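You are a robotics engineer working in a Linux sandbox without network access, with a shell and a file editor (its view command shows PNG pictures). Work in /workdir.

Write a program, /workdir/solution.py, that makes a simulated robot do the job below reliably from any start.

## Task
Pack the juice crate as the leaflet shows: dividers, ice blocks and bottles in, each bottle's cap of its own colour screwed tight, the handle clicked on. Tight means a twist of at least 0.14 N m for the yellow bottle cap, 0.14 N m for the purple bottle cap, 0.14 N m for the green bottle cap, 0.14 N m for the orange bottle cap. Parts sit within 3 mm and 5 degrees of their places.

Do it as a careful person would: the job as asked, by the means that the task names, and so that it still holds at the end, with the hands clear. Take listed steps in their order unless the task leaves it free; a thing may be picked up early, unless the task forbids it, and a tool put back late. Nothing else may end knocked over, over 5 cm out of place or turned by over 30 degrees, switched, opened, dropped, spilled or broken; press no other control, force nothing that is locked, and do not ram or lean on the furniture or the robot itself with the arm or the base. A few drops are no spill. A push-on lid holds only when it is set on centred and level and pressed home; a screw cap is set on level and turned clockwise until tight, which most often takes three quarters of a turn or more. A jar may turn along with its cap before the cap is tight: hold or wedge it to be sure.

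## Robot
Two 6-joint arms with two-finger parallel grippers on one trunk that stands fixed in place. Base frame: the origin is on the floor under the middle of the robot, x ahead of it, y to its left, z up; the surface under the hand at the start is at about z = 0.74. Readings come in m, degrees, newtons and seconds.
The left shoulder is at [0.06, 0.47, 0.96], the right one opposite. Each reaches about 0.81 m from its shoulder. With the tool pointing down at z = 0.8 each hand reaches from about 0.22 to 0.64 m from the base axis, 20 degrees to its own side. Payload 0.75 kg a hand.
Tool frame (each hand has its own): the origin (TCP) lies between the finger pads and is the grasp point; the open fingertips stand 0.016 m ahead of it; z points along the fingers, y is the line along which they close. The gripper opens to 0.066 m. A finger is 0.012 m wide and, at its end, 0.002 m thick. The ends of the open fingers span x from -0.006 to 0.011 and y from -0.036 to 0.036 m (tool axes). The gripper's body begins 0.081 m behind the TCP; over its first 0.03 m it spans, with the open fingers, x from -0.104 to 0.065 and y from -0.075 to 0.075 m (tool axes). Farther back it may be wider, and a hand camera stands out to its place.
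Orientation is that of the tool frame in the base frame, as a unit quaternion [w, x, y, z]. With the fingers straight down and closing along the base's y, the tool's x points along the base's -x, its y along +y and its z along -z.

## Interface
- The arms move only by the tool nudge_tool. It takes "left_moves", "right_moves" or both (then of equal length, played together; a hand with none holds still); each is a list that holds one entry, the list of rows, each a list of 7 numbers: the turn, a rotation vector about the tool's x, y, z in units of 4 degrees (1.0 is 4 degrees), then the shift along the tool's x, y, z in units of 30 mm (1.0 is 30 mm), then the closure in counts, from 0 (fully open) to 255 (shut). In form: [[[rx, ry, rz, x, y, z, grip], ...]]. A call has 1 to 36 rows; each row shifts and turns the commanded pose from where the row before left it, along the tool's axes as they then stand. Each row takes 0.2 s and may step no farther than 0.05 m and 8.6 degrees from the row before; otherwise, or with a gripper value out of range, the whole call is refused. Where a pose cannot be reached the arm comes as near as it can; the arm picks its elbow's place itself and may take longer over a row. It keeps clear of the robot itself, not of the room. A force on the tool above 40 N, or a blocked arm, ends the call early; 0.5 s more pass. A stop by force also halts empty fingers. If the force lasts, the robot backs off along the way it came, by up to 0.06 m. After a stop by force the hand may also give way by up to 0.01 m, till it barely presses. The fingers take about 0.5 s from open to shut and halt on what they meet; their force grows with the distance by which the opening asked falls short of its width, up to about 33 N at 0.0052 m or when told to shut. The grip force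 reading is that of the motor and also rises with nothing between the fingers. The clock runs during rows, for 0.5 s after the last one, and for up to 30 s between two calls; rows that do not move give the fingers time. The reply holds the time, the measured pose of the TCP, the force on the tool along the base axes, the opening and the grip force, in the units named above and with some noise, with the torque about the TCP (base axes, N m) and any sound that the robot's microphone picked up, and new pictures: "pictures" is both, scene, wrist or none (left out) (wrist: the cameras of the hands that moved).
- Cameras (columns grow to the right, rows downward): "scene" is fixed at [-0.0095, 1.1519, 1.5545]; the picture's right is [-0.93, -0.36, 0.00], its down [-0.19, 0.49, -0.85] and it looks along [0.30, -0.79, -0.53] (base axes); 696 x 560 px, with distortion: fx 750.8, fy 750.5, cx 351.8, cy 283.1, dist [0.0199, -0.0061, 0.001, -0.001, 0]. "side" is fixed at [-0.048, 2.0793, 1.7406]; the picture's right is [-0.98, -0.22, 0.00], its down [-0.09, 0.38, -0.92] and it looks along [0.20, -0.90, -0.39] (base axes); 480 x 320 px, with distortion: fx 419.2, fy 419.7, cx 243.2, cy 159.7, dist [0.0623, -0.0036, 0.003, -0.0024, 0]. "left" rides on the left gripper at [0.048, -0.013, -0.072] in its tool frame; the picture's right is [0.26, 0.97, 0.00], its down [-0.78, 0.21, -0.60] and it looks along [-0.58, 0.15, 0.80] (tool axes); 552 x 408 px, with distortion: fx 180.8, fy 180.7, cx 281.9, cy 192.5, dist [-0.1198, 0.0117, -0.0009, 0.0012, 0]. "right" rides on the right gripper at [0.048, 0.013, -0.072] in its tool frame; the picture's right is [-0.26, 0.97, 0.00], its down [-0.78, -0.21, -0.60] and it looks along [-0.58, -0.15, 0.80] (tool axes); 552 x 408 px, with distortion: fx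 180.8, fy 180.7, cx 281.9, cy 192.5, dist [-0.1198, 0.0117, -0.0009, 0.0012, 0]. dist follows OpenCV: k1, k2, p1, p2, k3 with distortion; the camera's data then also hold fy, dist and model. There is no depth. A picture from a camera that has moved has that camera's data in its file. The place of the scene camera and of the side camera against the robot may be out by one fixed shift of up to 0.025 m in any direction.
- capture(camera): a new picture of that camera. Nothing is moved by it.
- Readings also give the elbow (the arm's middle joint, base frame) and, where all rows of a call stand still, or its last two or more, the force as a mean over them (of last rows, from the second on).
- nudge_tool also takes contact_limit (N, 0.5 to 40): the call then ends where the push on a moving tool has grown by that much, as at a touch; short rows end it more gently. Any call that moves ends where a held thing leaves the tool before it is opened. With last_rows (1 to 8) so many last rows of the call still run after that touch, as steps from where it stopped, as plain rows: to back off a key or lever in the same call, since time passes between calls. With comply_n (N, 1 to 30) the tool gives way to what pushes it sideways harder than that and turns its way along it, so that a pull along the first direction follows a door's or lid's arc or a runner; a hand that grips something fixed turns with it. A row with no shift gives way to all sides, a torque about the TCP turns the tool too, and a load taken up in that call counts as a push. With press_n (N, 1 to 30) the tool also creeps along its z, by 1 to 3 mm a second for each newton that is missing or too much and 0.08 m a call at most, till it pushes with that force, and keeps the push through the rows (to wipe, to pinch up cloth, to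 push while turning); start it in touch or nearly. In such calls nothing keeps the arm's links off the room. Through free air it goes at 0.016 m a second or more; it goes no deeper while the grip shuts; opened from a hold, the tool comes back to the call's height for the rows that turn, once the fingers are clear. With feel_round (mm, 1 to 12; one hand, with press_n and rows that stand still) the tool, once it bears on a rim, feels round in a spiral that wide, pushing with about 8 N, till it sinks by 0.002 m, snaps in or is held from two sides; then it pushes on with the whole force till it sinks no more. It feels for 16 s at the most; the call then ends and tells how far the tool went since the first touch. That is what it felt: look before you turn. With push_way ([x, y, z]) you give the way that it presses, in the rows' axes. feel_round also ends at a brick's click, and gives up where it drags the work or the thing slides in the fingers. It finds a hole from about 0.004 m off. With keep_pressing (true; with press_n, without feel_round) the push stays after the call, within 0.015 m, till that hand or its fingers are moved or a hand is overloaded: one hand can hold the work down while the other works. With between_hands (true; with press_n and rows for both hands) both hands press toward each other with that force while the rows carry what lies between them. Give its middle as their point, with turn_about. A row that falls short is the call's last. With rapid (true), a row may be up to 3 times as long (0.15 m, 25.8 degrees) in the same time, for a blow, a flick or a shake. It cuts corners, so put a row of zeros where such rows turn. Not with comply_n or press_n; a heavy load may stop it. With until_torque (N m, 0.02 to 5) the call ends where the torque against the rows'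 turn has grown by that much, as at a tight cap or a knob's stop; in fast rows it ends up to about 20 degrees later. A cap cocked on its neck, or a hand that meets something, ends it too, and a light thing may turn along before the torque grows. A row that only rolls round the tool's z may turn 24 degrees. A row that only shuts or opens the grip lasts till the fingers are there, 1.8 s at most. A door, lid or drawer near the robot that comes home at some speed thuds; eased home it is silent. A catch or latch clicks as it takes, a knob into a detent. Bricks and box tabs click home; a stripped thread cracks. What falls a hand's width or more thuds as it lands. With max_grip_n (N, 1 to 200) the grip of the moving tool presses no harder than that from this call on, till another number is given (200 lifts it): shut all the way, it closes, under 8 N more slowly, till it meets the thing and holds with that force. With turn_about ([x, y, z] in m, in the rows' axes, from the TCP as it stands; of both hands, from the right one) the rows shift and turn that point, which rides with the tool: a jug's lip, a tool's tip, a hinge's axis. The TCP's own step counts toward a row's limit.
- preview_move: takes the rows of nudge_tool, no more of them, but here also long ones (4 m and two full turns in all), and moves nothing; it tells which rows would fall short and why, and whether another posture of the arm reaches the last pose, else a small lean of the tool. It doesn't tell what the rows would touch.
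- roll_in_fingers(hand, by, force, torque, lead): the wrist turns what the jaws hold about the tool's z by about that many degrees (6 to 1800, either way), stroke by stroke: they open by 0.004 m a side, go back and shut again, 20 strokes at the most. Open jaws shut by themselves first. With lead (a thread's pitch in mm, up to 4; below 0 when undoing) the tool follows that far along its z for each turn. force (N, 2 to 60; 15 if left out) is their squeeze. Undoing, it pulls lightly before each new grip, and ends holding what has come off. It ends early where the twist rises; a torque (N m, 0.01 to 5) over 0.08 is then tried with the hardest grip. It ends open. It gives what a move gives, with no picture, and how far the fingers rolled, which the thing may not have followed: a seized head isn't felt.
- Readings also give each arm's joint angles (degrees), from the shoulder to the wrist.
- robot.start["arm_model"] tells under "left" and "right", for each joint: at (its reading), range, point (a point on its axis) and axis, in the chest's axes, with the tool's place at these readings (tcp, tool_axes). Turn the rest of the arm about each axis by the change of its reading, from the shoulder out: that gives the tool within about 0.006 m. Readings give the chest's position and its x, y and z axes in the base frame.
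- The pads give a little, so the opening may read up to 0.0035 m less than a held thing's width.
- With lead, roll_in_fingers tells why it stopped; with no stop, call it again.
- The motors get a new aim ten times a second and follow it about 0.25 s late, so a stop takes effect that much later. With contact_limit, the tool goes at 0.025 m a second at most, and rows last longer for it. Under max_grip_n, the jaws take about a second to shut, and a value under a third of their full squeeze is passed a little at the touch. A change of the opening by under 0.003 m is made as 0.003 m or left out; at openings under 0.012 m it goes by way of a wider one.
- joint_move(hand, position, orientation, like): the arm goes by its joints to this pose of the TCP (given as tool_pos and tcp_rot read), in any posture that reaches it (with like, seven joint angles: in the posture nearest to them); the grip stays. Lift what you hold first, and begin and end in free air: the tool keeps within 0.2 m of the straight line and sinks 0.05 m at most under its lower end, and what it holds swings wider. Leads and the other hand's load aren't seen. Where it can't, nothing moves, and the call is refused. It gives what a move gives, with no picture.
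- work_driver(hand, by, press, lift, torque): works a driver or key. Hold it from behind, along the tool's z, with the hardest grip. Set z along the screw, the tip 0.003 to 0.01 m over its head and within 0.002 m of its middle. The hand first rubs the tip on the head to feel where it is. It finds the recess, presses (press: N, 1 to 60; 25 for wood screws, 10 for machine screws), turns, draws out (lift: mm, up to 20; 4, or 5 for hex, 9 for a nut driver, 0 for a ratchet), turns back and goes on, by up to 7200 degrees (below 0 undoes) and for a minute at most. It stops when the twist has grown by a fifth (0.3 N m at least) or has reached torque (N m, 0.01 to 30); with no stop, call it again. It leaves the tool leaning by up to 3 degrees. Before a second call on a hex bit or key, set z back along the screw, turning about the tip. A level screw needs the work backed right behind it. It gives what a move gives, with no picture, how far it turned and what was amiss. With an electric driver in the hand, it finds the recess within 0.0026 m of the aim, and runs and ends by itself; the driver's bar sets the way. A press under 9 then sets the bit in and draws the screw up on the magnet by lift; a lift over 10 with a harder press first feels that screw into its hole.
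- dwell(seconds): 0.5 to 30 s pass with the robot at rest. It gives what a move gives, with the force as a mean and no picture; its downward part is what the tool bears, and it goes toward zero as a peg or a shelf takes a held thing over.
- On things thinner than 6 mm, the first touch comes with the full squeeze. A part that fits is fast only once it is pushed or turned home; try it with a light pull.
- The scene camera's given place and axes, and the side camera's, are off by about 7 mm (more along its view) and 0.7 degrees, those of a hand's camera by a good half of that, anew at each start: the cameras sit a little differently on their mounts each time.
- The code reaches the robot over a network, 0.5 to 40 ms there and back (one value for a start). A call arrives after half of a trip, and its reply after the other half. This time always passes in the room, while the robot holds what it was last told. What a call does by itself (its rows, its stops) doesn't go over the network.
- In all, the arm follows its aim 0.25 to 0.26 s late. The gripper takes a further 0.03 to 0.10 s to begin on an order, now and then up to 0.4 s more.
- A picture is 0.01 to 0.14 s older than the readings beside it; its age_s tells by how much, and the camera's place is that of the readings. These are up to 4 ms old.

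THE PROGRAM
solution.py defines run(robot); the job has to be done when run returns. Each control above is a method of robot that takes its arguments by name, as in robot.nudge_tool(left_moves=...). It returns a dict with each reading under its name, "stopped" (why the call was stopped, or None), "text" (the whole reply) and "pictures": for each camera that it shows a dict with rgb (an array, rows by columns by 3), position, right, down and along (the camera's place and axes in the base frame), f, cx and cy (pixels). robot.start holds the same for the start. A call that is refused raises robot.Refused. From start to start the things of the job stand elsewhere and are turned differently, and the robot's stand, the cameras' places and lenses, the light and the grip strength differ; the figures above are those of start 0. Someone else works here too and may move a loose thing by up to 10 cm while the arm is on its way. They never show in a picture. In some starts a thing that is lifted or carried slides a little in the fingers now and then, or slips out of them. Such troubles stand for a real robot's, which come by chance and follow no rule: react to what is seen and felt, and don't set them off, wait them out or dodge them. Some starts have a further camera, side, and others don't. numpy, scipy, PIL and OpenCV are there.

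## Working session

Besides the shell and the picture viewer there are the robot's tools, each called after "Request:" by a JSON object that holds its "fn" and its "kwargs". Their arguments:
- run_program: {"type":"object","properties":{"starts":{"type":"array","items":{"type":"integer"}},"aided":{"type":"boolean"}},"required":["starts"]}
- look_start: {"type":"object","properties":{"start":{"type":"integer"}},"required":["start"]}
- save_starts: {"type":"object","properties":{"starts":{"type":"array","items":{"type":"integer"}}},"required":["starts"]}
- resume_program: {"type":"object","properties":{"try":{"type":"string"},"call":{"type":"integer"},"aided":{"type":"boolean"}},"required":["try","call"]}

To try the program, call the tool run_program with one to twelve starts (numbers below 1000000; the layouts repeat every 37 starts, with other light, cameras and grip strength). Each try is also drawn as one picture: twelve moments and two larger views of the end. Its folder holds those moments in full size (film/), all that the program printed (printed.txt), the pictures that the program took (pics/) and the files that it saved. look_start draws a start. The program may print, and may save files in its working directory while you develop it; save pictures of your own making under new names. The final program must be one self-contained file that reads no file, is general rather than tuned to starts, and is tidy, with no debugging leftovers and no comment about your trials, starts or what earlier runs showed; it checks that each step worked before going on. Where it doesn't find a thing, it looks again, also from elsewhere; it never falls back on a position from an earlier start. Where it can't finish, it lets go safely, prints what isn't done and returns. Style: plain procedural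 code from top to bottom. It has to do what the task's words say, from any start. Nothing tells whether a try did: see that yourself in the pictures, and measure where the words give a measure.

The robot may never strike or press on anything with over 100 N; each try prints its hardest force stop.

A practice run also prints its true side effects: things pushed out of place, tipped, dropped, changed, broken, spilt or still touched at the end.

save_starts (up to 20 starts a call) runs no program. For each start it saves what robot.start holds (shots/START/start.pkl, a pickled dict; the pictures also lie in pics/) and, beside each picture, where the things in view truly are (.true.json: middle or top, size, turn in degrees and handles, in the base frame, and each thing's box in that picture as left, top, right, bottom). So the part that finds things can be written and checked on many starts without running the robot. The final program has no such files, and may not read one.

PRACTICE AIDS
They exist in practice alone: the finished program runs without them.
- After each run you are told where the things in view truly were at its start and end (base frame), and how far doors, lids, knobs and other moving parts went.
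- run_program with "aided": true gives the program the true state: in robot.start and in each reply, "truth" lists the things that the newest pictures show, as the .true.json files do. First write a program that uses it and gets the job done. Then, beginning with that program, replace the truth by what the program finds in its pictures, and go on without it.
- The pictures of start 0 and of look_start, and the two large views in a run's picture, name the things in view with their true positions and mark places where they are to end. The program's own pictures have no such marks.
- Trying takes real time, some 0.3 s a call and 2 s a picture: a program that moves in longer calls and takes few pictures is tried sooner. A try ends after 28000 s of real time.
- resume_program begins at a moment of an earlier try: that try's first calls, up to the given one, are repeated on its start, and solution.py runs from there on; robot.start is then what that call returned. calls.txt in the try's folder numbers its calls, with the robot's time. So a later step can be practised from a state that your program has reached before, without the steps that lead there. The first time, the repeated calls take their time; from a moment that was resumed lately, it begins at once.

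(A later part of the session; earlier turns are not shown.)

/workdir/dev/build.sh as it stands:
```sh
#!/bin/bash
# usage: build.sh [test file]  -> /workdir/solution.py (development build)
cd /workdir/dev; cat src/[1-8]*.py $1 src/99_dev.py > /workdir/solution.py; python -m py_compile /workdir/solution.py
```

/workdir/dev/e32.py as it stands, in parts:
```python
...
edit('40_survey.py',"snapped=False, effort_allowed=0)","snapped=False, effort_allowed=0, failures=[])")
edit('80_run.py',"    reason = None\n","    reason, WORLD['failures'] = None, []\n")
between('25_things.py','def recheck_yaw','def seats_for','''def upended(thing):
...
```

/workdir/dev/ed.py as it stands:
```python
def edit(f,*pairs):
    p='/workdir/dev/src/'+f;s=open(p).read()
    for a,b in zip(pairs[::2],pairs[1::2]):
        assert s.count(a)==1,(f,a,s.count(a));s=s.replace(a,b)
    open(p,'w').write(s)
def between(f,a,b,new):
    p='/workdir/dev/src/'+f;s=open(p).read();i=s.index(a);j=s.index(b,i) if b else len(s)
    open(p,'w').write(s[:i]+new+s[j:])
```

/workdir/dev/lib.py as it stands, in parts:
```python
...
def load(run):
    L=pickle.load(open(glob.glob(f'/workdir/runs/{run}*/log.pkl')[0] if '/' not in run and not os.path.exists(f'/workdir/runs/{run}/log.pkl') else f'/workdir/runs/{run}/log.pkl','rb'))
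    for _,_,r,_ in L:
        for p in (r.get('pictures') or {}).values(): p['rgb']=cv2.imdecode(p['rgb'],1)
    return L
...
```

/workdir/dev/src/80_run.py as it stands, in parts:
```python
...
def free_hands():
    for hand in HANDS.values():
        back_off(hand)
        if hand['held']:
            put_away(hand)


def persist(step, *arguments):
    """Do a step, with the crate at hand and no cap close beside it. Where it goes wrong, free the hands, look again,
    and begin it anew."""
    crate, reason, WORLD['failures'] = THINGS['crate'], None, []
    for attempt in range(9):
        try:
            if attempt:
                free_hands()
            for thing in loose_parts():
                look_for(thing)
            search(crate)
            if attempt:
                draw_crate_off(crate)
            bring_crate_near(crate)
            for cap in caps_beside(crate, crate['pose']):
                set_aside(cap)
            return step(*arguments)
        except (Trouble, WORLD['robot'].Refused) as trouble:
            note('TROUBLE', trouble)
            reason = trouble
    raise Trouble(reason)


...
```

```bash
cd /workdir/dev; cat > t43.py <<'EOF'
import glob,pickle,re,numpy as np,os
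for d in sorted(glob.glob('/workdir/runs/03[1-9]*')+glob.glob('/workdir/runs/02[0-28-9]*')):
    if not os.path.exists(d+'/log.pkl'): continue
    L=pickle.load(open(d+'/log.pkl','rb'));N=open(d+'/notes.txt').read().splitlines() if os.path.exists(d+'/notes.txt') else []
    for i,(n,kw,r,_) in enumerate(L):
        s=r.get('stopped')
        if s and n=='nudge_tool' and not kw.get('contact_limit'):
            prev=[x for x in N if x.split()[0].isdigit() and int(x.split()[0])<=i][-2:]
            print(d[14:],i,s[:90],'|',[p[:70] for p in prev])
EOF
python t43.py | cut -c1-300; cat ../runs/036_start114/pics/117_*.json 2>/dev/null | head -c 600; ls ../runs/036_start114 ../runs/036_start114/film; awk '{d=$2-p; p=$2; if ($4!="nudge_tool") n++} END {print NR, n}' ../runs/036_start114/calls.txt; grep -v "s nudge_tool$" ../runs/036_start114/calls.txt | head -30
```

```text
020_start16 190 stopped in row 12 (right hand): the arm was blocked; the commanded pose is now the measure | ['190 419s stopped in row 12 (right hand): the arm was blocked; the comm', '190 419s TROUBLE the right arm was stopped on its way']
020_start18 120 stopped in row 5 (right hand): the held thing left the tool; the commanded pose is now the | ['120 270s SLIPPED second ice block [499.5 -267.2 933.6]', '120 270s TROUBLE the second ice block has slipped out']
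020_start19 22 stopped in row 5 (left hand): the held thing left the tool; the commanded pose is now the  | ['22 62s SLIPPED second ice block [372.7 148.8 931.5]', '22 62s TROUBLE the second ice block has slipped out']
020_start19 121 stopped in row 6 (left hand): the held thing left the tool; the commanded pose is now the  | ['121 266s SLIPPED first ice block [393.0 185.7 922.7]', '121 266s TROUBLE the first ice block has slipped out']
020_start19 147 stopped in row 7 (left hand): the held thing left the tool; the commanded pose is now the  | ['147 315s SLIPPED second ice block [364.3 344.0 863.2]', '147 315s TROUBLE the second ice block has slipped out']
020_start5 22 stopped in row 6 (left hand): the held thing left the tool; the commanded pose is now the  | ['22 65s SLIPPED first ice block [384.0 57.5 880.3]', '22 65s TROUBLE the first ice block has slipped out']
020_start5 174 stopped in row 4 (right hand): the held thing left the tool; the commanded pose is now the | ['174 370s SLIPPED yellow bottle [411.7 -435.2 896.6]', '174 370s TROUBLE the yellow bottle has slipped out']
020_start5 187 stopped in row 4 (right hand): the held thing left the tool; the commanded pose is now the | ['187 394s SLIPPED yellow bottle [416.1 -406.4 953.0]', '187 394s TROUBLE the yellow bottle has slipped out']
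021_start45 219 stopped in row 4 (right hand): the held thing left the tool; the commanded pose is now the | ['219 452s SLIPPED yellow bottle [485.2 -291.3 890.9]', '219 452s TROUBLE the yellow bottle has slipped out']
021_start46 95 stopped in row 5 (left hand): the held thing left the tool; the commanded pose is now the  | ['95 212s SLIPPED first ice block [345.6 208.0 903.4]', '95 212s TROUBLE the first ice block has slipped out']
021_start46 196 stopped in row 7 (right hand): the held thing left the tool; the commanded pose is now the | ['196 415s SLIPPED purple bottle [568.3 -244.9 894.0]', '196 415s TROUBLE the purple bottle has slipped out']
021_start49 63 stopped in row 19 (left hand): the held thing left the tool; the commanded pose is now the | ['63 152s SLIPPED second short divider [450.7 63.3 891.0]', '63 152s TROUBLE the second short divider has slipped out']
021_start50 179 stopped in row 12 (left hand): the held thing left the tool; the commanded pose is now the | ['179 387s SLIPPED second ice block [384.7 120.1 935.1]', '179 387s TROUBLE the second ice block has slipped out']
021_start50 187 stopped in row 4 (left hand): the held thing left the tool; the commanded pose is now the  | ['187 403s SLIPPED second ice block [375.3 155.1 858.3]', '187 403s TROUBLE the second ice block has slipped out']
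021_start50 279 stopped in row 10 (right hand): the held thing left the tool; the commanded pose is now th | ['279 574s SLIPPED purple bottle [417.6 -167.5 918.4]', '279 574s TROUBLE the purple bottle has slipped out']
021_start50 303 stopped in row 4 (right hand): the held thing left the tool; the commanded pose is now the | ['303 621s SLIPPED orange bottle [528.0 -445.1 893.0]', '303 621s TROUBLE the orange bottle has slipped out']
022_start47 162 stopped in row 20 (right hand): the held thing left the tool; the commanded pose is now th | ['162 340s SLIPPED yellow bottle [487.0 -126.8 909.7]', '162 340s TROUBLE the yellow bottle has slipped out']
028_start31 158 stopped in row 4 (right hand): the held thing left the tool; the commanded pose is now the | ['158 354s SLIPPED yellow bottle [516.5 -304.4 893.6]', '158 354s TROUBLE the yellow bottle has slipped out']
028_start31 181 stopped in row 4 (right hand): the held thing left the tool; the commanded pose is now the | ['181 406s SLIPPED purple bottle [367.6 -340.1 897.5]', '181 406s TROUBLE the purple bottle has slipped out']
028_start31 559 stopped in row 8 (left hand): the held thing left the tool; the commanded pose is now the  | ['559 1379s SLIPPED handle [457.3 176.9 919.1]', '559 1379s TROUBLE the handle has slipped out']
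../runs/036_start114:
calls.txt
film
film.png
pics
printed.txt
solution.py

../runs/036_start114/film:
00_0s.png
01_59s.png
02_97s.png
03_161s.png
04_230s.png
05_330s.png
06_457s.png
07_642s.png
08_861s.png
09_1103s.png
10_1310s.png
11_1465s.png
579 17
283 640.7 s roll_in_fingers
293 686.5 s roll_in_fingers
300 722.8 s roll_in_fingers
309 746.7 s roll_in_fingers
319 776.5 s roll_in_fingers
362 861.5 s roll_in_fingers
369 890.7 s roll_in_fingers
379 930.8 s roll_in_fingers
386 952.5 s roll_in_fingers
417 1033.2 s roll_in_fingers
427 1066.3 s roll_in_fingers
434 1102.9 s roll_in_fingers
441 1124.7 s roll_in_fingers
488 1226.4 s roll_in_fingers
495 1255.6 s roll_in_fingers
504 1310.3 s roll_in_fingers
513 1333.9 s roll_in_fingersTraceback (most recent call last):
  File "/workdir/dev/t43.py", line 8, in <module>
    prev=[x for x in N if x.split()[0].isdigit() and int(x.split()[0])<=i][-2:]
                          ~~~~~~~~~^^^
IndexError: list index out of range
```

```bash
cd /workdir/dev; python - <<'EOF'
from ed import *
edit('80_run.py','''            if attempt:
                free_hands()
''','''            if attempt:
                print('Trying again, as %s.' % reason)
                free_hands()
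''')
EOF
./build.sh
```

```text
(no output)
```

Request:
{"fn": "run_program", "kwargs": {"starts": [114,121,124,128,131,133,137,139,141,144], "aided": true}}

```text
start 114: the program ran to its end; ended at 1336 s after 522 calls; force stops 0; side effects: none; picture: runs/039_start114/film.png
truly, at the start (base frame, m): juice crate middle [0.533, 0.014, 0.78], turned -87.0 degrees; short divider middle [0.492, 0.303, 0.775], turned -92.0 degrees; short divider middle [0.534, 0.302, 0.775], turned -92.0 degrees; long divider middle [0.576, 0.3, 0.775], turned -92.0 degrees; ice block middle [0.302, 0.105, 0.792], turned 174.0 degrees; ice block middle [0.424, 0.199, 0.792], turned 71.0 degrees; lemon juice bottle middle [0.496, -0.352, 0.8], turned -81.0 degrees; beetroot juice bottle middle [0.536, -0.173, 0.8], turned 1.0 degrees; apple juice bottle middle [0.341, -0.03, 0.8], turned -108.0 degrees; carrot juice bottle middle [0.473, -0.467, 0.8], turned -118.0 degrees; yellow bottle cap middle [0.511, 0.176, 0.748], turned -13.0 degrees; purple bottle cap middle [0.405, 0.042, 0.748], turned 84.0 degrees; green bottle cap middle [0.377, 0.111, 0.748], turned -142.0 degrees; orange bottle cap middle [0.353, -0.374, 0.748], turned 154.0 degrees; carrying handle middle [0.437, 0.475, 0.804], turned 15.0 degrees; divider rack middle [0.534, 0.302, 0.751], turned -92.0 degrees
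truly, at the end (base frame, m): juice crate middle [0.329, -0.002, 0.78], turned -97.0 degrees; short divider middle [0.332, 0.026, 0.777], turned 173.0 degrees; short divider middle [0.325, -0.029, 0.777], turned 173.0 degrees; long divider middle [0.328, -0.002, 0.777], turned -97.0 degrees; ice block middle [0.3, 0.002, 0.8], turned 83.0 degrees; ice block middle [0.358, -0.006, 0.8], turned 82.0 degrees; lemon juice bottle middle [0.308, 0.058, 0.808], turned -8.0 degrees; beetroot juice bottle middle [0.293, -0.056, 0.808], turned -10.0 degrees; apple juice bottle middle [0.364, 0.05, 0.808], turned -7.0 degrees; carrot juice bottle middle [0.351, -0.062, 0.808], turned -98.0 degrees; yellow bottle cap middle [0.308, 0.058, 0.863], turned 99.0 degrees; purple bottle cap middle [0.293, -0.056, 0.863], turned -39.0 degrees; green bottle cap middle [0.364, 0.05, 0.863], turned -68.0 degrees; orange bottle cap middle [0.351, -0.062, 0.863], turned -130.0 degrees; carrying handle middle [0.329, -0.002, 0.87], turned -97.0 degrees; divider rack middle [0.531, 0.302, 0.751], turned -92.0 degrees
calls 524 wall 1620

start 121: the program ran to its end; ended at 1440 s after 574 calls; force stops 0; side effects: none; picture: runs/039_start121/film.png
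truly, at the start (base frame, m): juice crate middle [0.479, 0.003, 0.78], turned -41.0 degrees; short divider middle [0.514, 0.265, 0.775], turned -91.0 degrees; short divider middle [0.556, 0.265, 0.775], turned -91.0 degrees; long divider middle [0.598, 0.264, 0.775], turned -91.0 degrees; ice block middle [0.303, 0.466, 0.792], turned -16.0 degrees; ice block middle [0.428, 0.283, 0.792], turned 78.0 degrees; lemon juice bottle middle [0.512, -0.457, 0.8], turned -70.0 degrees; beetroot juice bottle middle [0.337, -0.471, 0.8], turned 75.0 degrees; apple juice bottle middle [0.54, -0.223, 0.8], turned -149.0 degrees; carrot juice bottle middle [0.343, -0.178, 0.8], turned 6.0 degrees; yellow bottle cap middle [0.386, 0.177, 0.748], turned 130.0 degrees; purple bottle cap middle [0.396, -0.247, 0.748], turned 14.0 degrees; green bottle cap middle [0.306, 0.082, 0.748], turned -43.0 degrees; orange bottle cap middle [0.542, -0.312, 0.748], turned 141.0 degrees; carrying handle middle [0.454, 0.448, 0.804], turned 38.0 degrees; divider rack middle [0.556, 0.265, 0.751], turned -91.0 degrees
truly, at the end (base frame, m): juice crate middle [0.356, 0.007, 0.78], turned -110.0 degrees; short divider middle [0.365, 0.034, 0.777], turned -20.0 degrees; short divider middle [0.346, -0.019, 0.777], turned -20.0 degrees; long divider middle [0.355, 0.008, 0.777], turned -110.0 degrees; ice block middle [0.384, -0.003, 0.8], turned 70.0 degrees; ice block middle [0.328, 0.016, 0.8], turned -19.0 degrees; lemon juice bottle middle [0.347, 0.069, 0.808], turned -20.0 degrees; beetroot juice bottle middle [0.308, -0.037, 0.808], turned -21.0 degrees; apple juice bottle middle [0.401, 0.05, 0.808], turned -109.0 degrees; carrot juice bottle middle [0.364, -0.055, 0.808], turned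 -22.0 degrees; yellow bottle cap middle [0.347, 0.069, 0.863], turned -155.0 degrees; purple bottle cap middle [0.308, -0.037, 0.863], turned -92.0 degrees; green bottle cap middle [0.401, 0.05, 0.863], turned 93.0 degrees; orange bottle cap middle [0.364, -0.055, 0.863], turned -22.0 degrees; carrying handle middle [0.356, 0.007, 0.87], turned -110.0 degrees; divider rack middle [0.554, 0.265, 0.751], turned -91.0 degrees
Trying again, as the green bottle is not where it was.
calls 576 wall 1599

start 124: the program ran to its end; ended at 1465 s after 584 calls; force stops 0; side effects: none; picture: runs/039_start124/film.png
truly, at the start (base frame, m): juice crate middle [0.551, -0.198, 0.78], turned -1.0 degrees; short divider middle [0.553, 0.18, 0.775], turned -102.0 degrees; short divider middle [0.594, 0.171, 0.775], turned -102.0 degrees; long divider middle [0.635, 0.162, 0.775], turned -102.0 degrees; ice block middle [0.426, -0.038, 0.792], turned -31.0 degrees; ice block middle [0.375, 0.082, 0.792], turned 32.0 degrees; lemon juice bottle middle [0.431, -0.398, 0.8], turned -129.0 degrees; beetroot juice bottle middle [0.36, -0.286, 0.8], turned 119.0 degrees; apple juice bottle middle [0.7, -0.344, 0.8], turned -147.0 degrees; carrot juice bottle middle [0.531, -0.443, 0.8], turned 7.0 degrees; yellow bottle cap middle [0.556, 0.033, 0.748], turned 11.0 degrees; purple bottle cap middle [0.383, -0.128, 0.748], turned 17.0 degrees; green bottle cap middle [0.326, -0.004, 0.748], turned 66.0 degrees; orange bottle cap middle [0.359, -0.387, 0.748], turned -89.0 degrees; carrying handle middle [0.507, 0.357, 0.804], turned 32.0 degrees
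truly, at the end (base frame, m): juice crate middle [0.345, 0.004, 0.78], turned -112.0 degrees; short divider middle [0.356, 0.029, 0.777], turned 158.0 degrees; short divider middle [0.335, -0.022, 0.777], turned -22.0 degrees; long divider middle [0.345, 0.004, 0.777], turned -112.0 degrees; ice block middle [0.373, -0.009, 0.8], turned 69.0 degrees; ice block middle [0.319, 0.013, 0.8], turned 158.0 degrees; lemon juice bottle middle [0.34, 0.066, 0.808], turned -111.0 degrees; beetroot juice bottle middle [0.298, -0.041, 0.808], turned -21.0 degrees; apple juice bottle middle [0.393, 0.046, 0.808], turned -111.0 degrees; carrot juice bottle middle [0.35, -0.06, 0.808], turned 67.0 degrees; yellow bottle cap middle [0.34, 0.066, 0.863], turned 53.0 degrees; purple bottle cap middle [0.298, -0.041, 0.863], turned 29.0 degrees; green bottle cap middle [0.393, 0.046, 0.863], turned 109.0 degrees; orange bottle cap middle [0.35, -0.06, 0.863], turned 45.0 degrees; carrying handle middle [0.345, 0.004, 0.87], turned 68.0 degrees
calls 586 wall 1627

start 128: the program ran to its end; ended at 1322 s after 522 calls; force stops 0; side effects: none; picture: runs/039_start128/film.png
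truly, at the start (base frame, m): juice crate middle [0.456, -0.032, 0.78], turned 75.0 degrees; short divider middle [0.392, 0.224, 0.775], turned -109.0 degrees; short divider middle [0.431, 0.21, 0.775], turned -109.0 degrees; long divider middle [0.471, 0.196, 0.775], turned -109.0 degrees; ice block middle [0.285, 0.215, 0.792], turned -88.0 degrees; ice block middle [0.309, 0.296, 0.792], turned -72.0 degrees; lemon juice bottle middle [0.377, -0.286, 0.8], turned 62.0 degrees; beetroot juice bottle middle [0.528, -0.459, 0.8], turned 168.0 degrees; apple juice bottle middle [0.289, -0.52, 0.8], turned 145.0 degrees; carrot juice bottle middle [0.476, -0.322, 0.8], turned -165.0 degrees; yellow bottle cap middle [0.3, -0.077, 0.748], turned 23.0 degrees; purple bottle cap middle [0.294, -0.315, 0.748], turned 4.0 degrees; green bottle cap middle [0.29, -0.215, 0.748], turned 39.0 degrees; orange bottle cap middle [0.463, -0.231, 0.748], turned -96.0 degrees; carrying handle middle [0.371, 0.418, 0.804], turned 30.0 degrees; divider rack middle [0.431, 0.21, 0.751], turned -109.0 degrees
truly, at the end (base frame, m): juice crate middle [0.341, 0.009, 0.78], turned 63.0 degrees; short divider middle [0.354, 0.034, 0.777], turned -27.0 degrees; short divider middle [0.329, -0.016, 0.777], turned -27.0 degrees; long divider middle [0.342, 0.009, 0.777], turned 63.0 degrees; ice block middle [0.367, -0.004, 0.8], turned -27.0 degrees; ice block middle [0.317, 0.023, 0.8], turned -27.0 degrees; lemon juice bottle middle [0.341, -0.055, 0.808], turned 63.0 degrees; beetroot juice bottle middle [0.392, 0.045, 0.808], turned 153.0 degrees; apple juice bottle middle [0.291, -0.028, 0.808], turned 63.0 degrees; carrot juice bottle middle [0.343, 0.073, 0.808], turned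 -117.0 degrees; yellow bottle cap middle [0.341, -0.055, 0.863], turned 122.0 degrees; purple bottle cap middle [0.392, 0.045, 0.863], turned -48.0 degrees; green bottle cap middle [0.291, -0.028, 0.863], turned 106.0 degrees; orange bottle cap middle [0.343, 0.073, 0.863], turned -148.0 degrees; carrying handle middle [0.341, 0.009, 0.87], turned -117.0 degrees; divider rack middle [0.43, 0.21, 0.751], turned -110.0 degrees
calls 524 wall 1578

start 131: the program ran to its end; ended at 1320 s after 496 calls; force stops 0; side effects: none; picture: runs/039_start131/film.png
truly, at the start (base frame, m): juice crate middle [0.508, -0.026, 0.78], turned -85.0 degrees; short divider middle [0.478, 0.242, 0.775], turned -90.0 degrees; short divider middle [0.52, 0.242, 0.775], turned -90.0 degrees; long divider middle [0.562, 0.242, 0.775], turned -90.0 degrees; ice block middle [0.372, -0.172, 0.792], turned -12.0 degrees; ice block middle [0.314, 0.26, 0.792], turned -20.0 degrees; lemon juice bottle middle [0.619, -0.238, 0.8], turned 55.0 degrees; beetroot juice bottle middle [0.676, -0.43, 0.8], turned -147.0 degrees; apple juice bottle middle [0.449, -0.377, 0.8], turned -70.0 degrees; carrot juice bottle middle [0.319, -0.339, 0.8], turned -76.0 degrees; yellow bottle cap middle [0.524, -0.212, 0.748], turned 72.0 degrees; purple bottle cap middle [0.448, -0.238, 0.748], turned 36.0 degrees; green bottle cap middle [0.367, 0.119, 0.748], turned 10.0 degrees; orange bottle cap middle [0.364, 0.026, 0.748], turned 73.0 degrees; carrying handle middle [0.448, 0.414, 0.804], turned 3.0 degrees; divider rack middle [0.52, 0.242, 0.751], turned -90.0 degrees
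truly, at the end (base frame, m): juice crate middle [0.351, 0.02, 0.78], turned -118.0 degrees; short divider middle [0.364, 0.045, 0.777], turned -28.0 degrees; short divider middle [0.337, -0.004, 0.777], turned -28.0 degrees; long divider middle [0.35, 0.021, 0.777], turned -118.0 degrees; ice block middle [0.326, 0.035, 0.8], turned -29.0 degrees; ice block middle [0.376, 0.005, 0.8], turned -28.0 degrees; lemon juice bottle middle [0.353, 0.083, 0.808], turned 62.0 degrees; beetroot juice bottle middle [0.298, -0.016, 0.808], turned -119.0 degrees; apple juice bottle middle [0.404, 0.058, 0.808], turned -116.0 degrees; carrot juice bottle middle [0.35, -0.043, 0.808], turned -30.0 degrees; yellow bottle cap middle [0.353, 0.083, 0.863], turned 137.0 degrees; purple bottle cap middle [0.298, -0.016, 0.863], turned -2.0 degrees; green bottle cap middle [0.404, 0.058, 0.863], turned -104.0 degrees; orange bottle cap middle [0.35, -0.043, 0.863], turned 137.0 degrees; carrying handle middle [0.351, 0.02, 0.87], turned -118.0 degrees; divider rack middle [0.518, 0.242, 0.751], turned -90.0 degrees
Trying again, as the crate is not where it was.
calls 498 wall 1588

start 133: the program ran to its end; ended at 1344 s after 492 calls; force stops 0; side effects: none; picture: runs/039_start133/film.png
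truly, at the start (base frame, m): juice crate middle [0.514, -0.019, 0.78], turned -161.0 degrees; short divider middle [0.552, 0.278, 0.775], turned -107.0 degrees; short divider middle [0.592, 0.265, 0.775], turned -107.0 degrees; long divider middle [0.633, 0.253, 0.775], turned -107.0 degrees; ice block middle [0.335, 0.184, 0.792], turned -100.0 degrees; ice block middle [0.336, 0.277, 0.792], turned 6.0 degrees; lemon juice bottle middle [0.492, -0.332, 0.8], turned 96.0 degrees; beetroot juice bottle middle [0.585, -0.278, 0.8], turned 31.0 degrees; apple juice bottle middle [0.408, -0.343, 0.8], turned -178.0 degrees; carrot juice bottle middle [0.608, -0.186, 0.8], turned 179.0 degrees; yellow bottle cap middle [0.4, -0.201, 0.748], turned 132.0 degrees; purple bottle cap middle [0.318, -0.387, 0.748], turned -36.0 degrees; green bottle cap middle [0.418, 0.266, 0.748], turned -47.0 degrees; orange bottle cap middle [0.282, -0.247, 0.748], turned -65.0 degrees; carrying handle middle [0.436, 0.472, 0.804], turned -7.0 degrees; divider rack middle [0.592, 0.265, 0.751], turned -107.0 degrees
truly, at the end (base frame, m): juice crate middle [0.347, 0.004, 0.78], turned -106.0 degrees; short divider middle [0.355, 0.03, 0.777], turned 164.0 degrees; short divider middle [0.34, -0.023, 0.777], turned 164.0 degrees; long divider middle [0.347, 0.004, 0.777], turned -105.0 degrees; ice block middle [0.32, 0.012, 0.8], turned -16.0 degrees; ice block middle [0.375, -0.004, 0.8], turned -16.0 degrees; lemon juice bottle middle [0.36, -0.057, 0.808], turned 163.0 degrees; beetroot juice bottle middle [0.39, 0.051, 0.808], turned 74.0 degrees; apple juice bottle middle [0.304, -0.042, 0.808], turned -107.0 degrees; carrot juice bottle middle [0.336, 0.066, 0.808],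 turned -107.0 degrees; yellow bottle cap middle [0.36, -0.057, 0.863], turned 168.0 degrees; purple bottle cap middle [0.39, 0.051, 0.863], turned 104.0 degrees; green bottle cap middle [0.304, -0.042, 0.863], turned -61.0 degrees; orange bottle cap middle [0.336, 0.066, 0.863], turned -137.0 degrees; carrying handle middle [0.347, 0.004, 0.87], turned -106.0 degrees; divider rack middle [0.588, 0.267, 0.751], turned -107.0 degrees
Trying again, as the purple cap is not where it was.
calls 494 wall 1531

start 137: the program ran to its end; ended at 1232 s after 499 calls; force stops 0; side effects: none; picture: runs/039_start137/film.png
truly, at the start (base frame, m): juice crate middle [0.374, 0.002, 0.78], turned -9.0 degrees; short divider middle [0.441, 0.295, 0.775], turned -74.0 degrees; short divider middle [0.482, 0.306, 0.775], turned -74.0 degrees; long divider middle [0.522, 0.318, 0.775], turned -74.0 degrees; ice block middle [0.48, 0.158, 0.792], turned 129.0 degrees; ice block middle [0.3, 0.238, 0.792], turned -1.0 degrees; lemon juice bottle middle [0.386, -0.294, 0.8], turned -50.0 degrees; beetroot juice bottle middle [0.304, -0.133, 0.8], turned -73.0 degrees; apple juice bottle middle [0.659, -0.198, 0.8], turned -166.0 degrees; carrot juice bottle middle [0.39, -0.155, 0.8], turned 132.0 degrees; yellow bottle cap middle [0.384, 0.177, 0.748], turned -79.0 degrees; purple bottle cap middle [0.279, -0.275, 0.748], turned -83.0 degrees; green bottle cap middle [0.312, 0.326, 0.748], turned -166.0 degrees; orange bottle cap middle [0.561, -0.19, 0.748], turned -131.0 degrees; carrying handle middle [0.417, 0.474, 0.804], turned 14.0 degrees; divider rack middle [0.482, 0.306, 0.751], turned -74.0 degrees
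truly, at the end (base frame, m): juice crate middle [0.342, 0.009, 0.78], turned -103.0 degrees; short divider middle [0.349, 0.036, 0.777], turned -13.0 degrees; short divider middle [0.336, -0.018, 0.777], turned -13.0 degrees; long divider middle [0.341, 0.009, 0.777], turned -103.0 degrees; ice block middle [0.315, 0.016, 0.8], turned -104.0 degrees; ice block middle [0.37, 0.002, 0.8], turned 76.0 degrees; lemon juice bottle middle [0.328, 0.07, 0.808], turned -103.0 degrees; beetroot juice bottle middle [0.301, -0.038, 0.808], turned -12.0 degrees; apple juice bottle middle [0.383, 0.057, 0.808], turned -103.0 degrees; carrot juice bottle middle [0.357, -0.052, 0.808], turned 166.0 degrees; yellow bottle cap middle [0.328, 0.07, 0.863], turned -88.0 degrees; purple bottle cap middle [0.301, -0.038, 0.863], turned -2.0 degrees; green bottle cap middle [0.383, 0.057, 0.863], turned 139.0 degrees; orange bottle cap middle [0.357, -0.052, 0.863], turned -139.0 degrees; carrying handle middle [0.342, 0.009, 0.87], turned -103.0 degrees; divider rack middle [0.48, 0.306, 0.751], turned -74.0 degrees
calls 501 wall 1448

start 139: the program ran to its end; ended at 1374 s after 545 calls; force stops 0; side effects: none; picture: runs/039_start139/film.png
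truly, at the start (base frame, m): juice crate middle [0.509, 0.019, 0.78], turned -93.0 degrees; short divider middle [0.545, 0.292, 0.775], turned -75.0 degrees; short divider middle [0.586, 0.303, 0.775], turned -75.0 degrees; long divider middle [0.626, 0.313, 0.775], turned -75.0 degrees; ice block middle [0.307, 0.076, 0.792], turned -5.0 degrees; ice block middle [0.466, 0.223, 0.792], turned -108.0 degrees; lemon juice bottle middle [0.413, -0.34, 0.8], turned 58.0 degrees; beetroot juice bottle middle [0.627, -0.031, 0.8], turned -101.0 degrees; apple juice bottle middle [0.504, -0.394, 0.8], turned -149.0 degrees; carrot juice bottle middle [0.351, -0.206, 0.8], turned -7.0 degrees; yellow bottle cap middle [0.39, -0.11, 0.748], turned -35.0 degrees; purple bottle cap middle [0.485, -0.186, 0.748], turned 77.0 degrees; green bottle cap middle [0.341, 0.275, 0.748], turned 172.0 degrees; orange bottle cap middle [0.371, 0.151, 0.748], turned -152.0 degrees; carrying handle middle [0.445, 0.462, 0.804], turned 36.0 degrees; divider rack middle [0.586, 0.303, 0.751], turned -75.0 degrees
truly, at the end (base frame, m): juice crate middle [0.339, 0.011, 0.78], turned -113.0 degrees; short divider middle [0.349, 0.037, 0.777], turned -23.0 degrees; short divider middle [0.328, -0.015, 0.777], turned -23.0 degrees; long divider middle [0.338, 0.012, 0.777], turned -113.0 degrees; ice block middle [0.314, 0.022, 0.8], turned -24.0 degrees; ice block middle [0.365, -0.001, 0.8], turned -114.0 degrees; lemon juice bottle middle [0.334, 0.075, 0.808], turned 157.0 degrees; beetroot juice bottle middle [0.29, -0.029, 0.808], turned -22.0 degrees; apple juice bottle middle [0.387, 0.052, 0.808], turned 157.0 degrees; carrot juice bottle middle [0.343, -0.052, 0.808],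 turned -24.0 degrees; yellow bottle cap middle [0.334, 0.075, 0.863], turned -111.0 degrees; purple bottle cap middle [0.29, -0.029, 0.863], turned 149.0 degrees; green bottle cap middle [0.387, 0.052, 0.863], turned 155.0 degrees; orange bottle cap middle [0.343, -0.052, 0.863], turned -171.0 degrees; carrying handle middle [0.339, 0.011, 0.87], turned -113.0 degrees; divider rack middle [0.582, 0.303, 0.751], turned -75.0 degrees
Trying again, as the orange cap is not where it was.
Trying again, as the orange cap is not where it was.
Trying again, as the long divider has slipped out.
Trying again, as the second ice block has slipped out.
calls 547 wall 1616

start 141: the program ran to its end; ended at 1122 s after 426 calls; force stops 0; side effects: none; picture: runs/039_start141/film.png
truly, at the start (base frame, m): juice crate middle [0.521, 0.07, 0.78], turned -21.0 degrees; short divider middle [0.48, 0.335, 0.775], turned -107.0 degrees; short divider middle [0.52, 0.323, 0.775], turned -107.0 degrees; long divider middle [0.56, 0.31, 0.775], turned -107.0 degrees; ice block middle [0.305, 0.254, 0.792], turned 72.0 degrees; ice block middle [0.383, 0.281, 0.792], turned -169.0 degrees; lemon juice bottle middle [0.324, -0.065, 0.8], turned 117.0 degrees; beetroot juice bottle middle [0.372, -0.268, 0.8], turned -81.0 degrees; apple juice bottle middle [0.526, -0.131, 0.8], turned -107.0 degrees; carrot juice bottle middle [0.559, -0.311, 0.8], turned -65.0 degrees; yellow bottle cap middle [0.466, -0.246, 0.748], turned -87.0 degrees; purple bottle cap middle [0.305, -0.194, 0.748], turned 52.0 degrees; green bottle cap middle [0.442, -0.077, 0.748], turned -112.0 degrees; orange bottle cap middle [0.455, -0.499, 0.748], turned -41.0 degrees; carrying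 handle middle [0.519, 0.452, 0.804], turned -14.0 degrees; divider rack middle [0.52, 0.323, 0.751], turned -107.0 degrees
truly, at the end (base frame, m): juice crate middle [0.328, 0.0, 0.78], turned 79.0 degrees; short divider middle [0.333, 0.027, 0.777], turned -11.0 degrees; short divider middle [0.323, -0.027, 0.777], turned 169.0 degrees; long divider middle [0.328, 0.0, 0.777], turned 79.0 degrees; ice block middle [0.357, -0.006, 0.8], turned 79.0 degrees; ice block middle [0.302, 0.005, 0.8], turned 169.0 degrees; lemon juice bottle middle [0.345, -0.061, 0.808], turned 169.0 degrees; beetroot juice bottle middle [0.367, 0.049, 0.808], turned -11.0 degrees; apple juice bottle middle [0.288, -0.048, 0.808], turned -101.0 degrees; carrot juice bottle middle [0.311, 0.062, 0.808], turned -9.0 degrees; yellow bottle cap middle [0.345, -0.061, 0.863], turned 4.0 degrees; purple bottle cap middle [0.367, 0.049, 0.863], turned -21.0 degrees; green bottle cap middle [0.288, -0.048, 0.863], turned 166.0 degrees; orange bottle cap middle [0.47, -0.595, 0.748], turned -42.0 degrees; carrying handle middle [0.519, 0.452, 0.804], turned -14.0 degrees; divider rack middle [0.517, 0.324, 0.751], turned -107.0 degrees
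Trying again, as the orange cap is not where it was.
Trying again, as the fingers have met something beside the orange cap.
Trying again, as the fingers have met something beside the orange cap.
Trying again, as the fingers have met something beside the orange cap.
Trying again, as the right arm was stopped on its way.
Trying again, as the right arm was stopped on its way.
Trying again, as the right arm was stopped on its way.
Trying again, as the right arm was stopped on its way.
Stopped, as the right arm was stopped on its way. Not done: screw the orange cap tight, set the green bottle straight, set the yellow bottle straight, set the purple bottle straight, set the orange bottle straight, click the handle on.
calls 428 wall 1295

start 144: the program ran to its end; ended at 1392 s after 531 calls; force stops 0; side effects: none; picture: runs/039_start144/film.png
truly, at the start (base frame, m): juice crate middle [0.514, -0.05, 0.78], turned -89.0 degrees; short divider middle [0.455, 0.153, 0.775], turned -75.0 degrees; short divider middle [0.496, 0.164, 0.775], turned -75.0 degrees; long divider middle [0.537, 0.174, 0.775], turned -75.0 degrees; ice block middle [0.355, 0.088, 0.792], turned -155.0 degrees; ice block middle [0.307, 0.315, 0.792], turned -114.0 degrees; lemon juice bottle middle [0.374, -0.499, 0.8], turned -34.0 degrees; beetroot juice bottle middle [0.605, -0.381, 0.8], turned 164.0 degrees; apple juice bottle middle [0.506, -0.289, 0.8], turned 178.0 degrees; carrot juice bottle middle [0.339, -0.267, 0.8], turned 119.0 degrees; yellow bottle cap middle [0.322, 0.179, 0.748], turned -57.0 degrees; purple bottle cap middle [0.417, -0.249, 0.748], turned 147.0 degrees; green bottle cap middle [0.404, -0.046, 0.748], turned -114.0 degrees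; orange bottle cap middle [0.52, -0.451, 0.748], turned 168.0 degrees; carrying handle middle [0.497, 0.332, 0.804], turned 9.0 degrees; divider rack middle [0.496, 0.164, 0.751], turned -75.0 degrees
truly, at the end (base frame, m): juice crate middle [0.346, 0.008, 0.78], turned -102.0 degrees; short divider middle [0.352, 0.035, 0.777], turned -12.0 degrees; short divider middle [0.34, -0.02, 0.777], turned -12.0 degrees; long divider middle [0.345, 0.008, 0.777], turned -102.0 degrees; ice block middle [0.319, 0.013, 0.8], turned 168.0 degrees; ice block middle [0.375, 0.003, 0.8], turned 169.0 degrees; lemon juice bottle middle [0.33, 0.068, 0.808], turned 78.0 degrees; beetroot juice bottle middle [0.305, -0.043, 0.808], turned 168.0 degrees; apple juice bottle middle [0.386, 0.057, 0.808], turned 169.0 degrees; carrot juice bottle middle [0.362, -0.054, 0.808], turned 76.0 degrees; yellow bottle cap middle [0.33, 0.068, 0.863], turned -5.0 degrees; purple bottle cap middle [0.305, -0.043, 0.863], turned -132.0 degrees; green bottle cap middle [0.386, 0.057, 0.863], turned -150.0 degrees; orange bottle cap middle [0.362, -0.054, 0.863], turned 9.0 degrees; carrying handle middle [0.346, 0.008, 0.87], turned -102.0 degrees; divider rack middle [0.494, 0.163, 0.751], turned -74.0 degrees
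calls 533 wall 1566
```

```bash
cd /workdir; grep -n "orange cap" runs/039_start141/notes.txt | head -3 | cut -c1-140; sed -n '/STEP screw the orange/,$p' runs/039_start141/notes.txt | cut -c1-175 | head -60; echo; grep -A6 "SLIPPED long" runs/039_start139/notes.txt | cut -c1-150
```

```text
13:12 44s found orange cap [455.4 -504.2 740.0] None 1.16 0 was False
243:392 1046s STEP screw the orange cap tight
244:392 1046s plan orange cap ('right', np.float64(0.7), 20, [])
392 1046s STEP screw the orange cap tight
392 1046s plan orange cap ('right', np.float64(0.7), 20, [])
394 1056s gone [('orange cap', '0.00 0.00 34')]
394 1056s reach orange cap right support 0 33.8 off 0.0109 0
394 1056s TROUBLE the orange cap is not where it was
396 1063s found orange cap [469.3 -599.0 740.0] None 1.05 1.48e-06 was [454.1 -501.6]
396 1063s plan orange cap ('right', np.float64(0.6), 20, [])
397 1068s hollow 1.04 0.825
397 1068s reach orange cap right support 0.942 36.6 off 2.27 0
401 1073s TROUBLE the fingers have met something beside the orange cap
402 1075s plan orange cap ('right', np.float64(0.6), 20, [])
403 1080s hollow 1.02 0.916
403 1080s reach orange cap right support 0.859 32.3 off 0.174 0
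408 1089s TROUBLE the fingers have met something beside the orange cap
409 1091s plan orange cap ('right', np.float64(1.1), 10, [])
410 1094s hollow 1.03 0.893
410 1094s reach orange cap right support 1 32 off 0.592 0
414 1100s TROUBLE the fingers have met something beside the orange cap
415 1102s plan orange cap ('right', np.float64(1.2), 20, [])
416 1106s stopped in row 17 (right hand): the arm was blocked (hand on something outside); the commanded pose is now the measured one
416 1106s TROUBLE the right arm was stopped on its way
417 1108s plan orange cap ('right', np.float64(1.2), 20, [])
418 1109s stopped in row 3 (right hand): the arm was blocked; the commanded pose is now the measured one
418 1109s TROUBLE the right arm was stopped on its way
419 1110s plan orange cap ('right', np.float64(1.2), 20, [])
420 1112s stopped in row 3 (right hand): the arm was blocked; the commanded pose is now the measured one
420 1112s TROUBLE the right arm was stopped on its way
421 1113s plan orange cap ('right', np.float64(1.2), 20, [])
422 1115s stopped in row 4 (right hand): the arm was blocked; the commanded pose is now the measured one
422 1115s TROUBLE the right arm was stopped on its way
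423 1116s plan orange cap ('right', np.float64(1.2), 20, [])
424 1118s stopped in row 4 (right hand): the arm was blocked; the commanded pose is now the measured one
424 1118s TROUBLE the right arm was stopped on its way
424 1118s STOP Traceback (most recent call last):
  File "solution.py", line 2392, in run
    persist(*steps[0][1:])
    ~~~~~~~^^^^^^^^^^^^^^^
  File "solution.py", line 2361, in persist
    raise Trouble(reason)
<run_path>.Trouble: the right arm was stopped on its way


102 255s SLIPPED long divider [504.1 88.0 920.9]
102 255s TROUBLE the long divider has slipped out
104 259s found long divider [538.5 116.5 740.0] None 0.959 1.48e-06 was [504.3 88.3]
104 259s plan long divider ('left', np.float64(1.9), 10, [])
105 263s reach long divider left support 0.981 68 off 2.22 1.99
108 268s down [-0.31 0.03 -0.29]
109 269s grip 3.8 [-0.8 -0.9 1.1]
```

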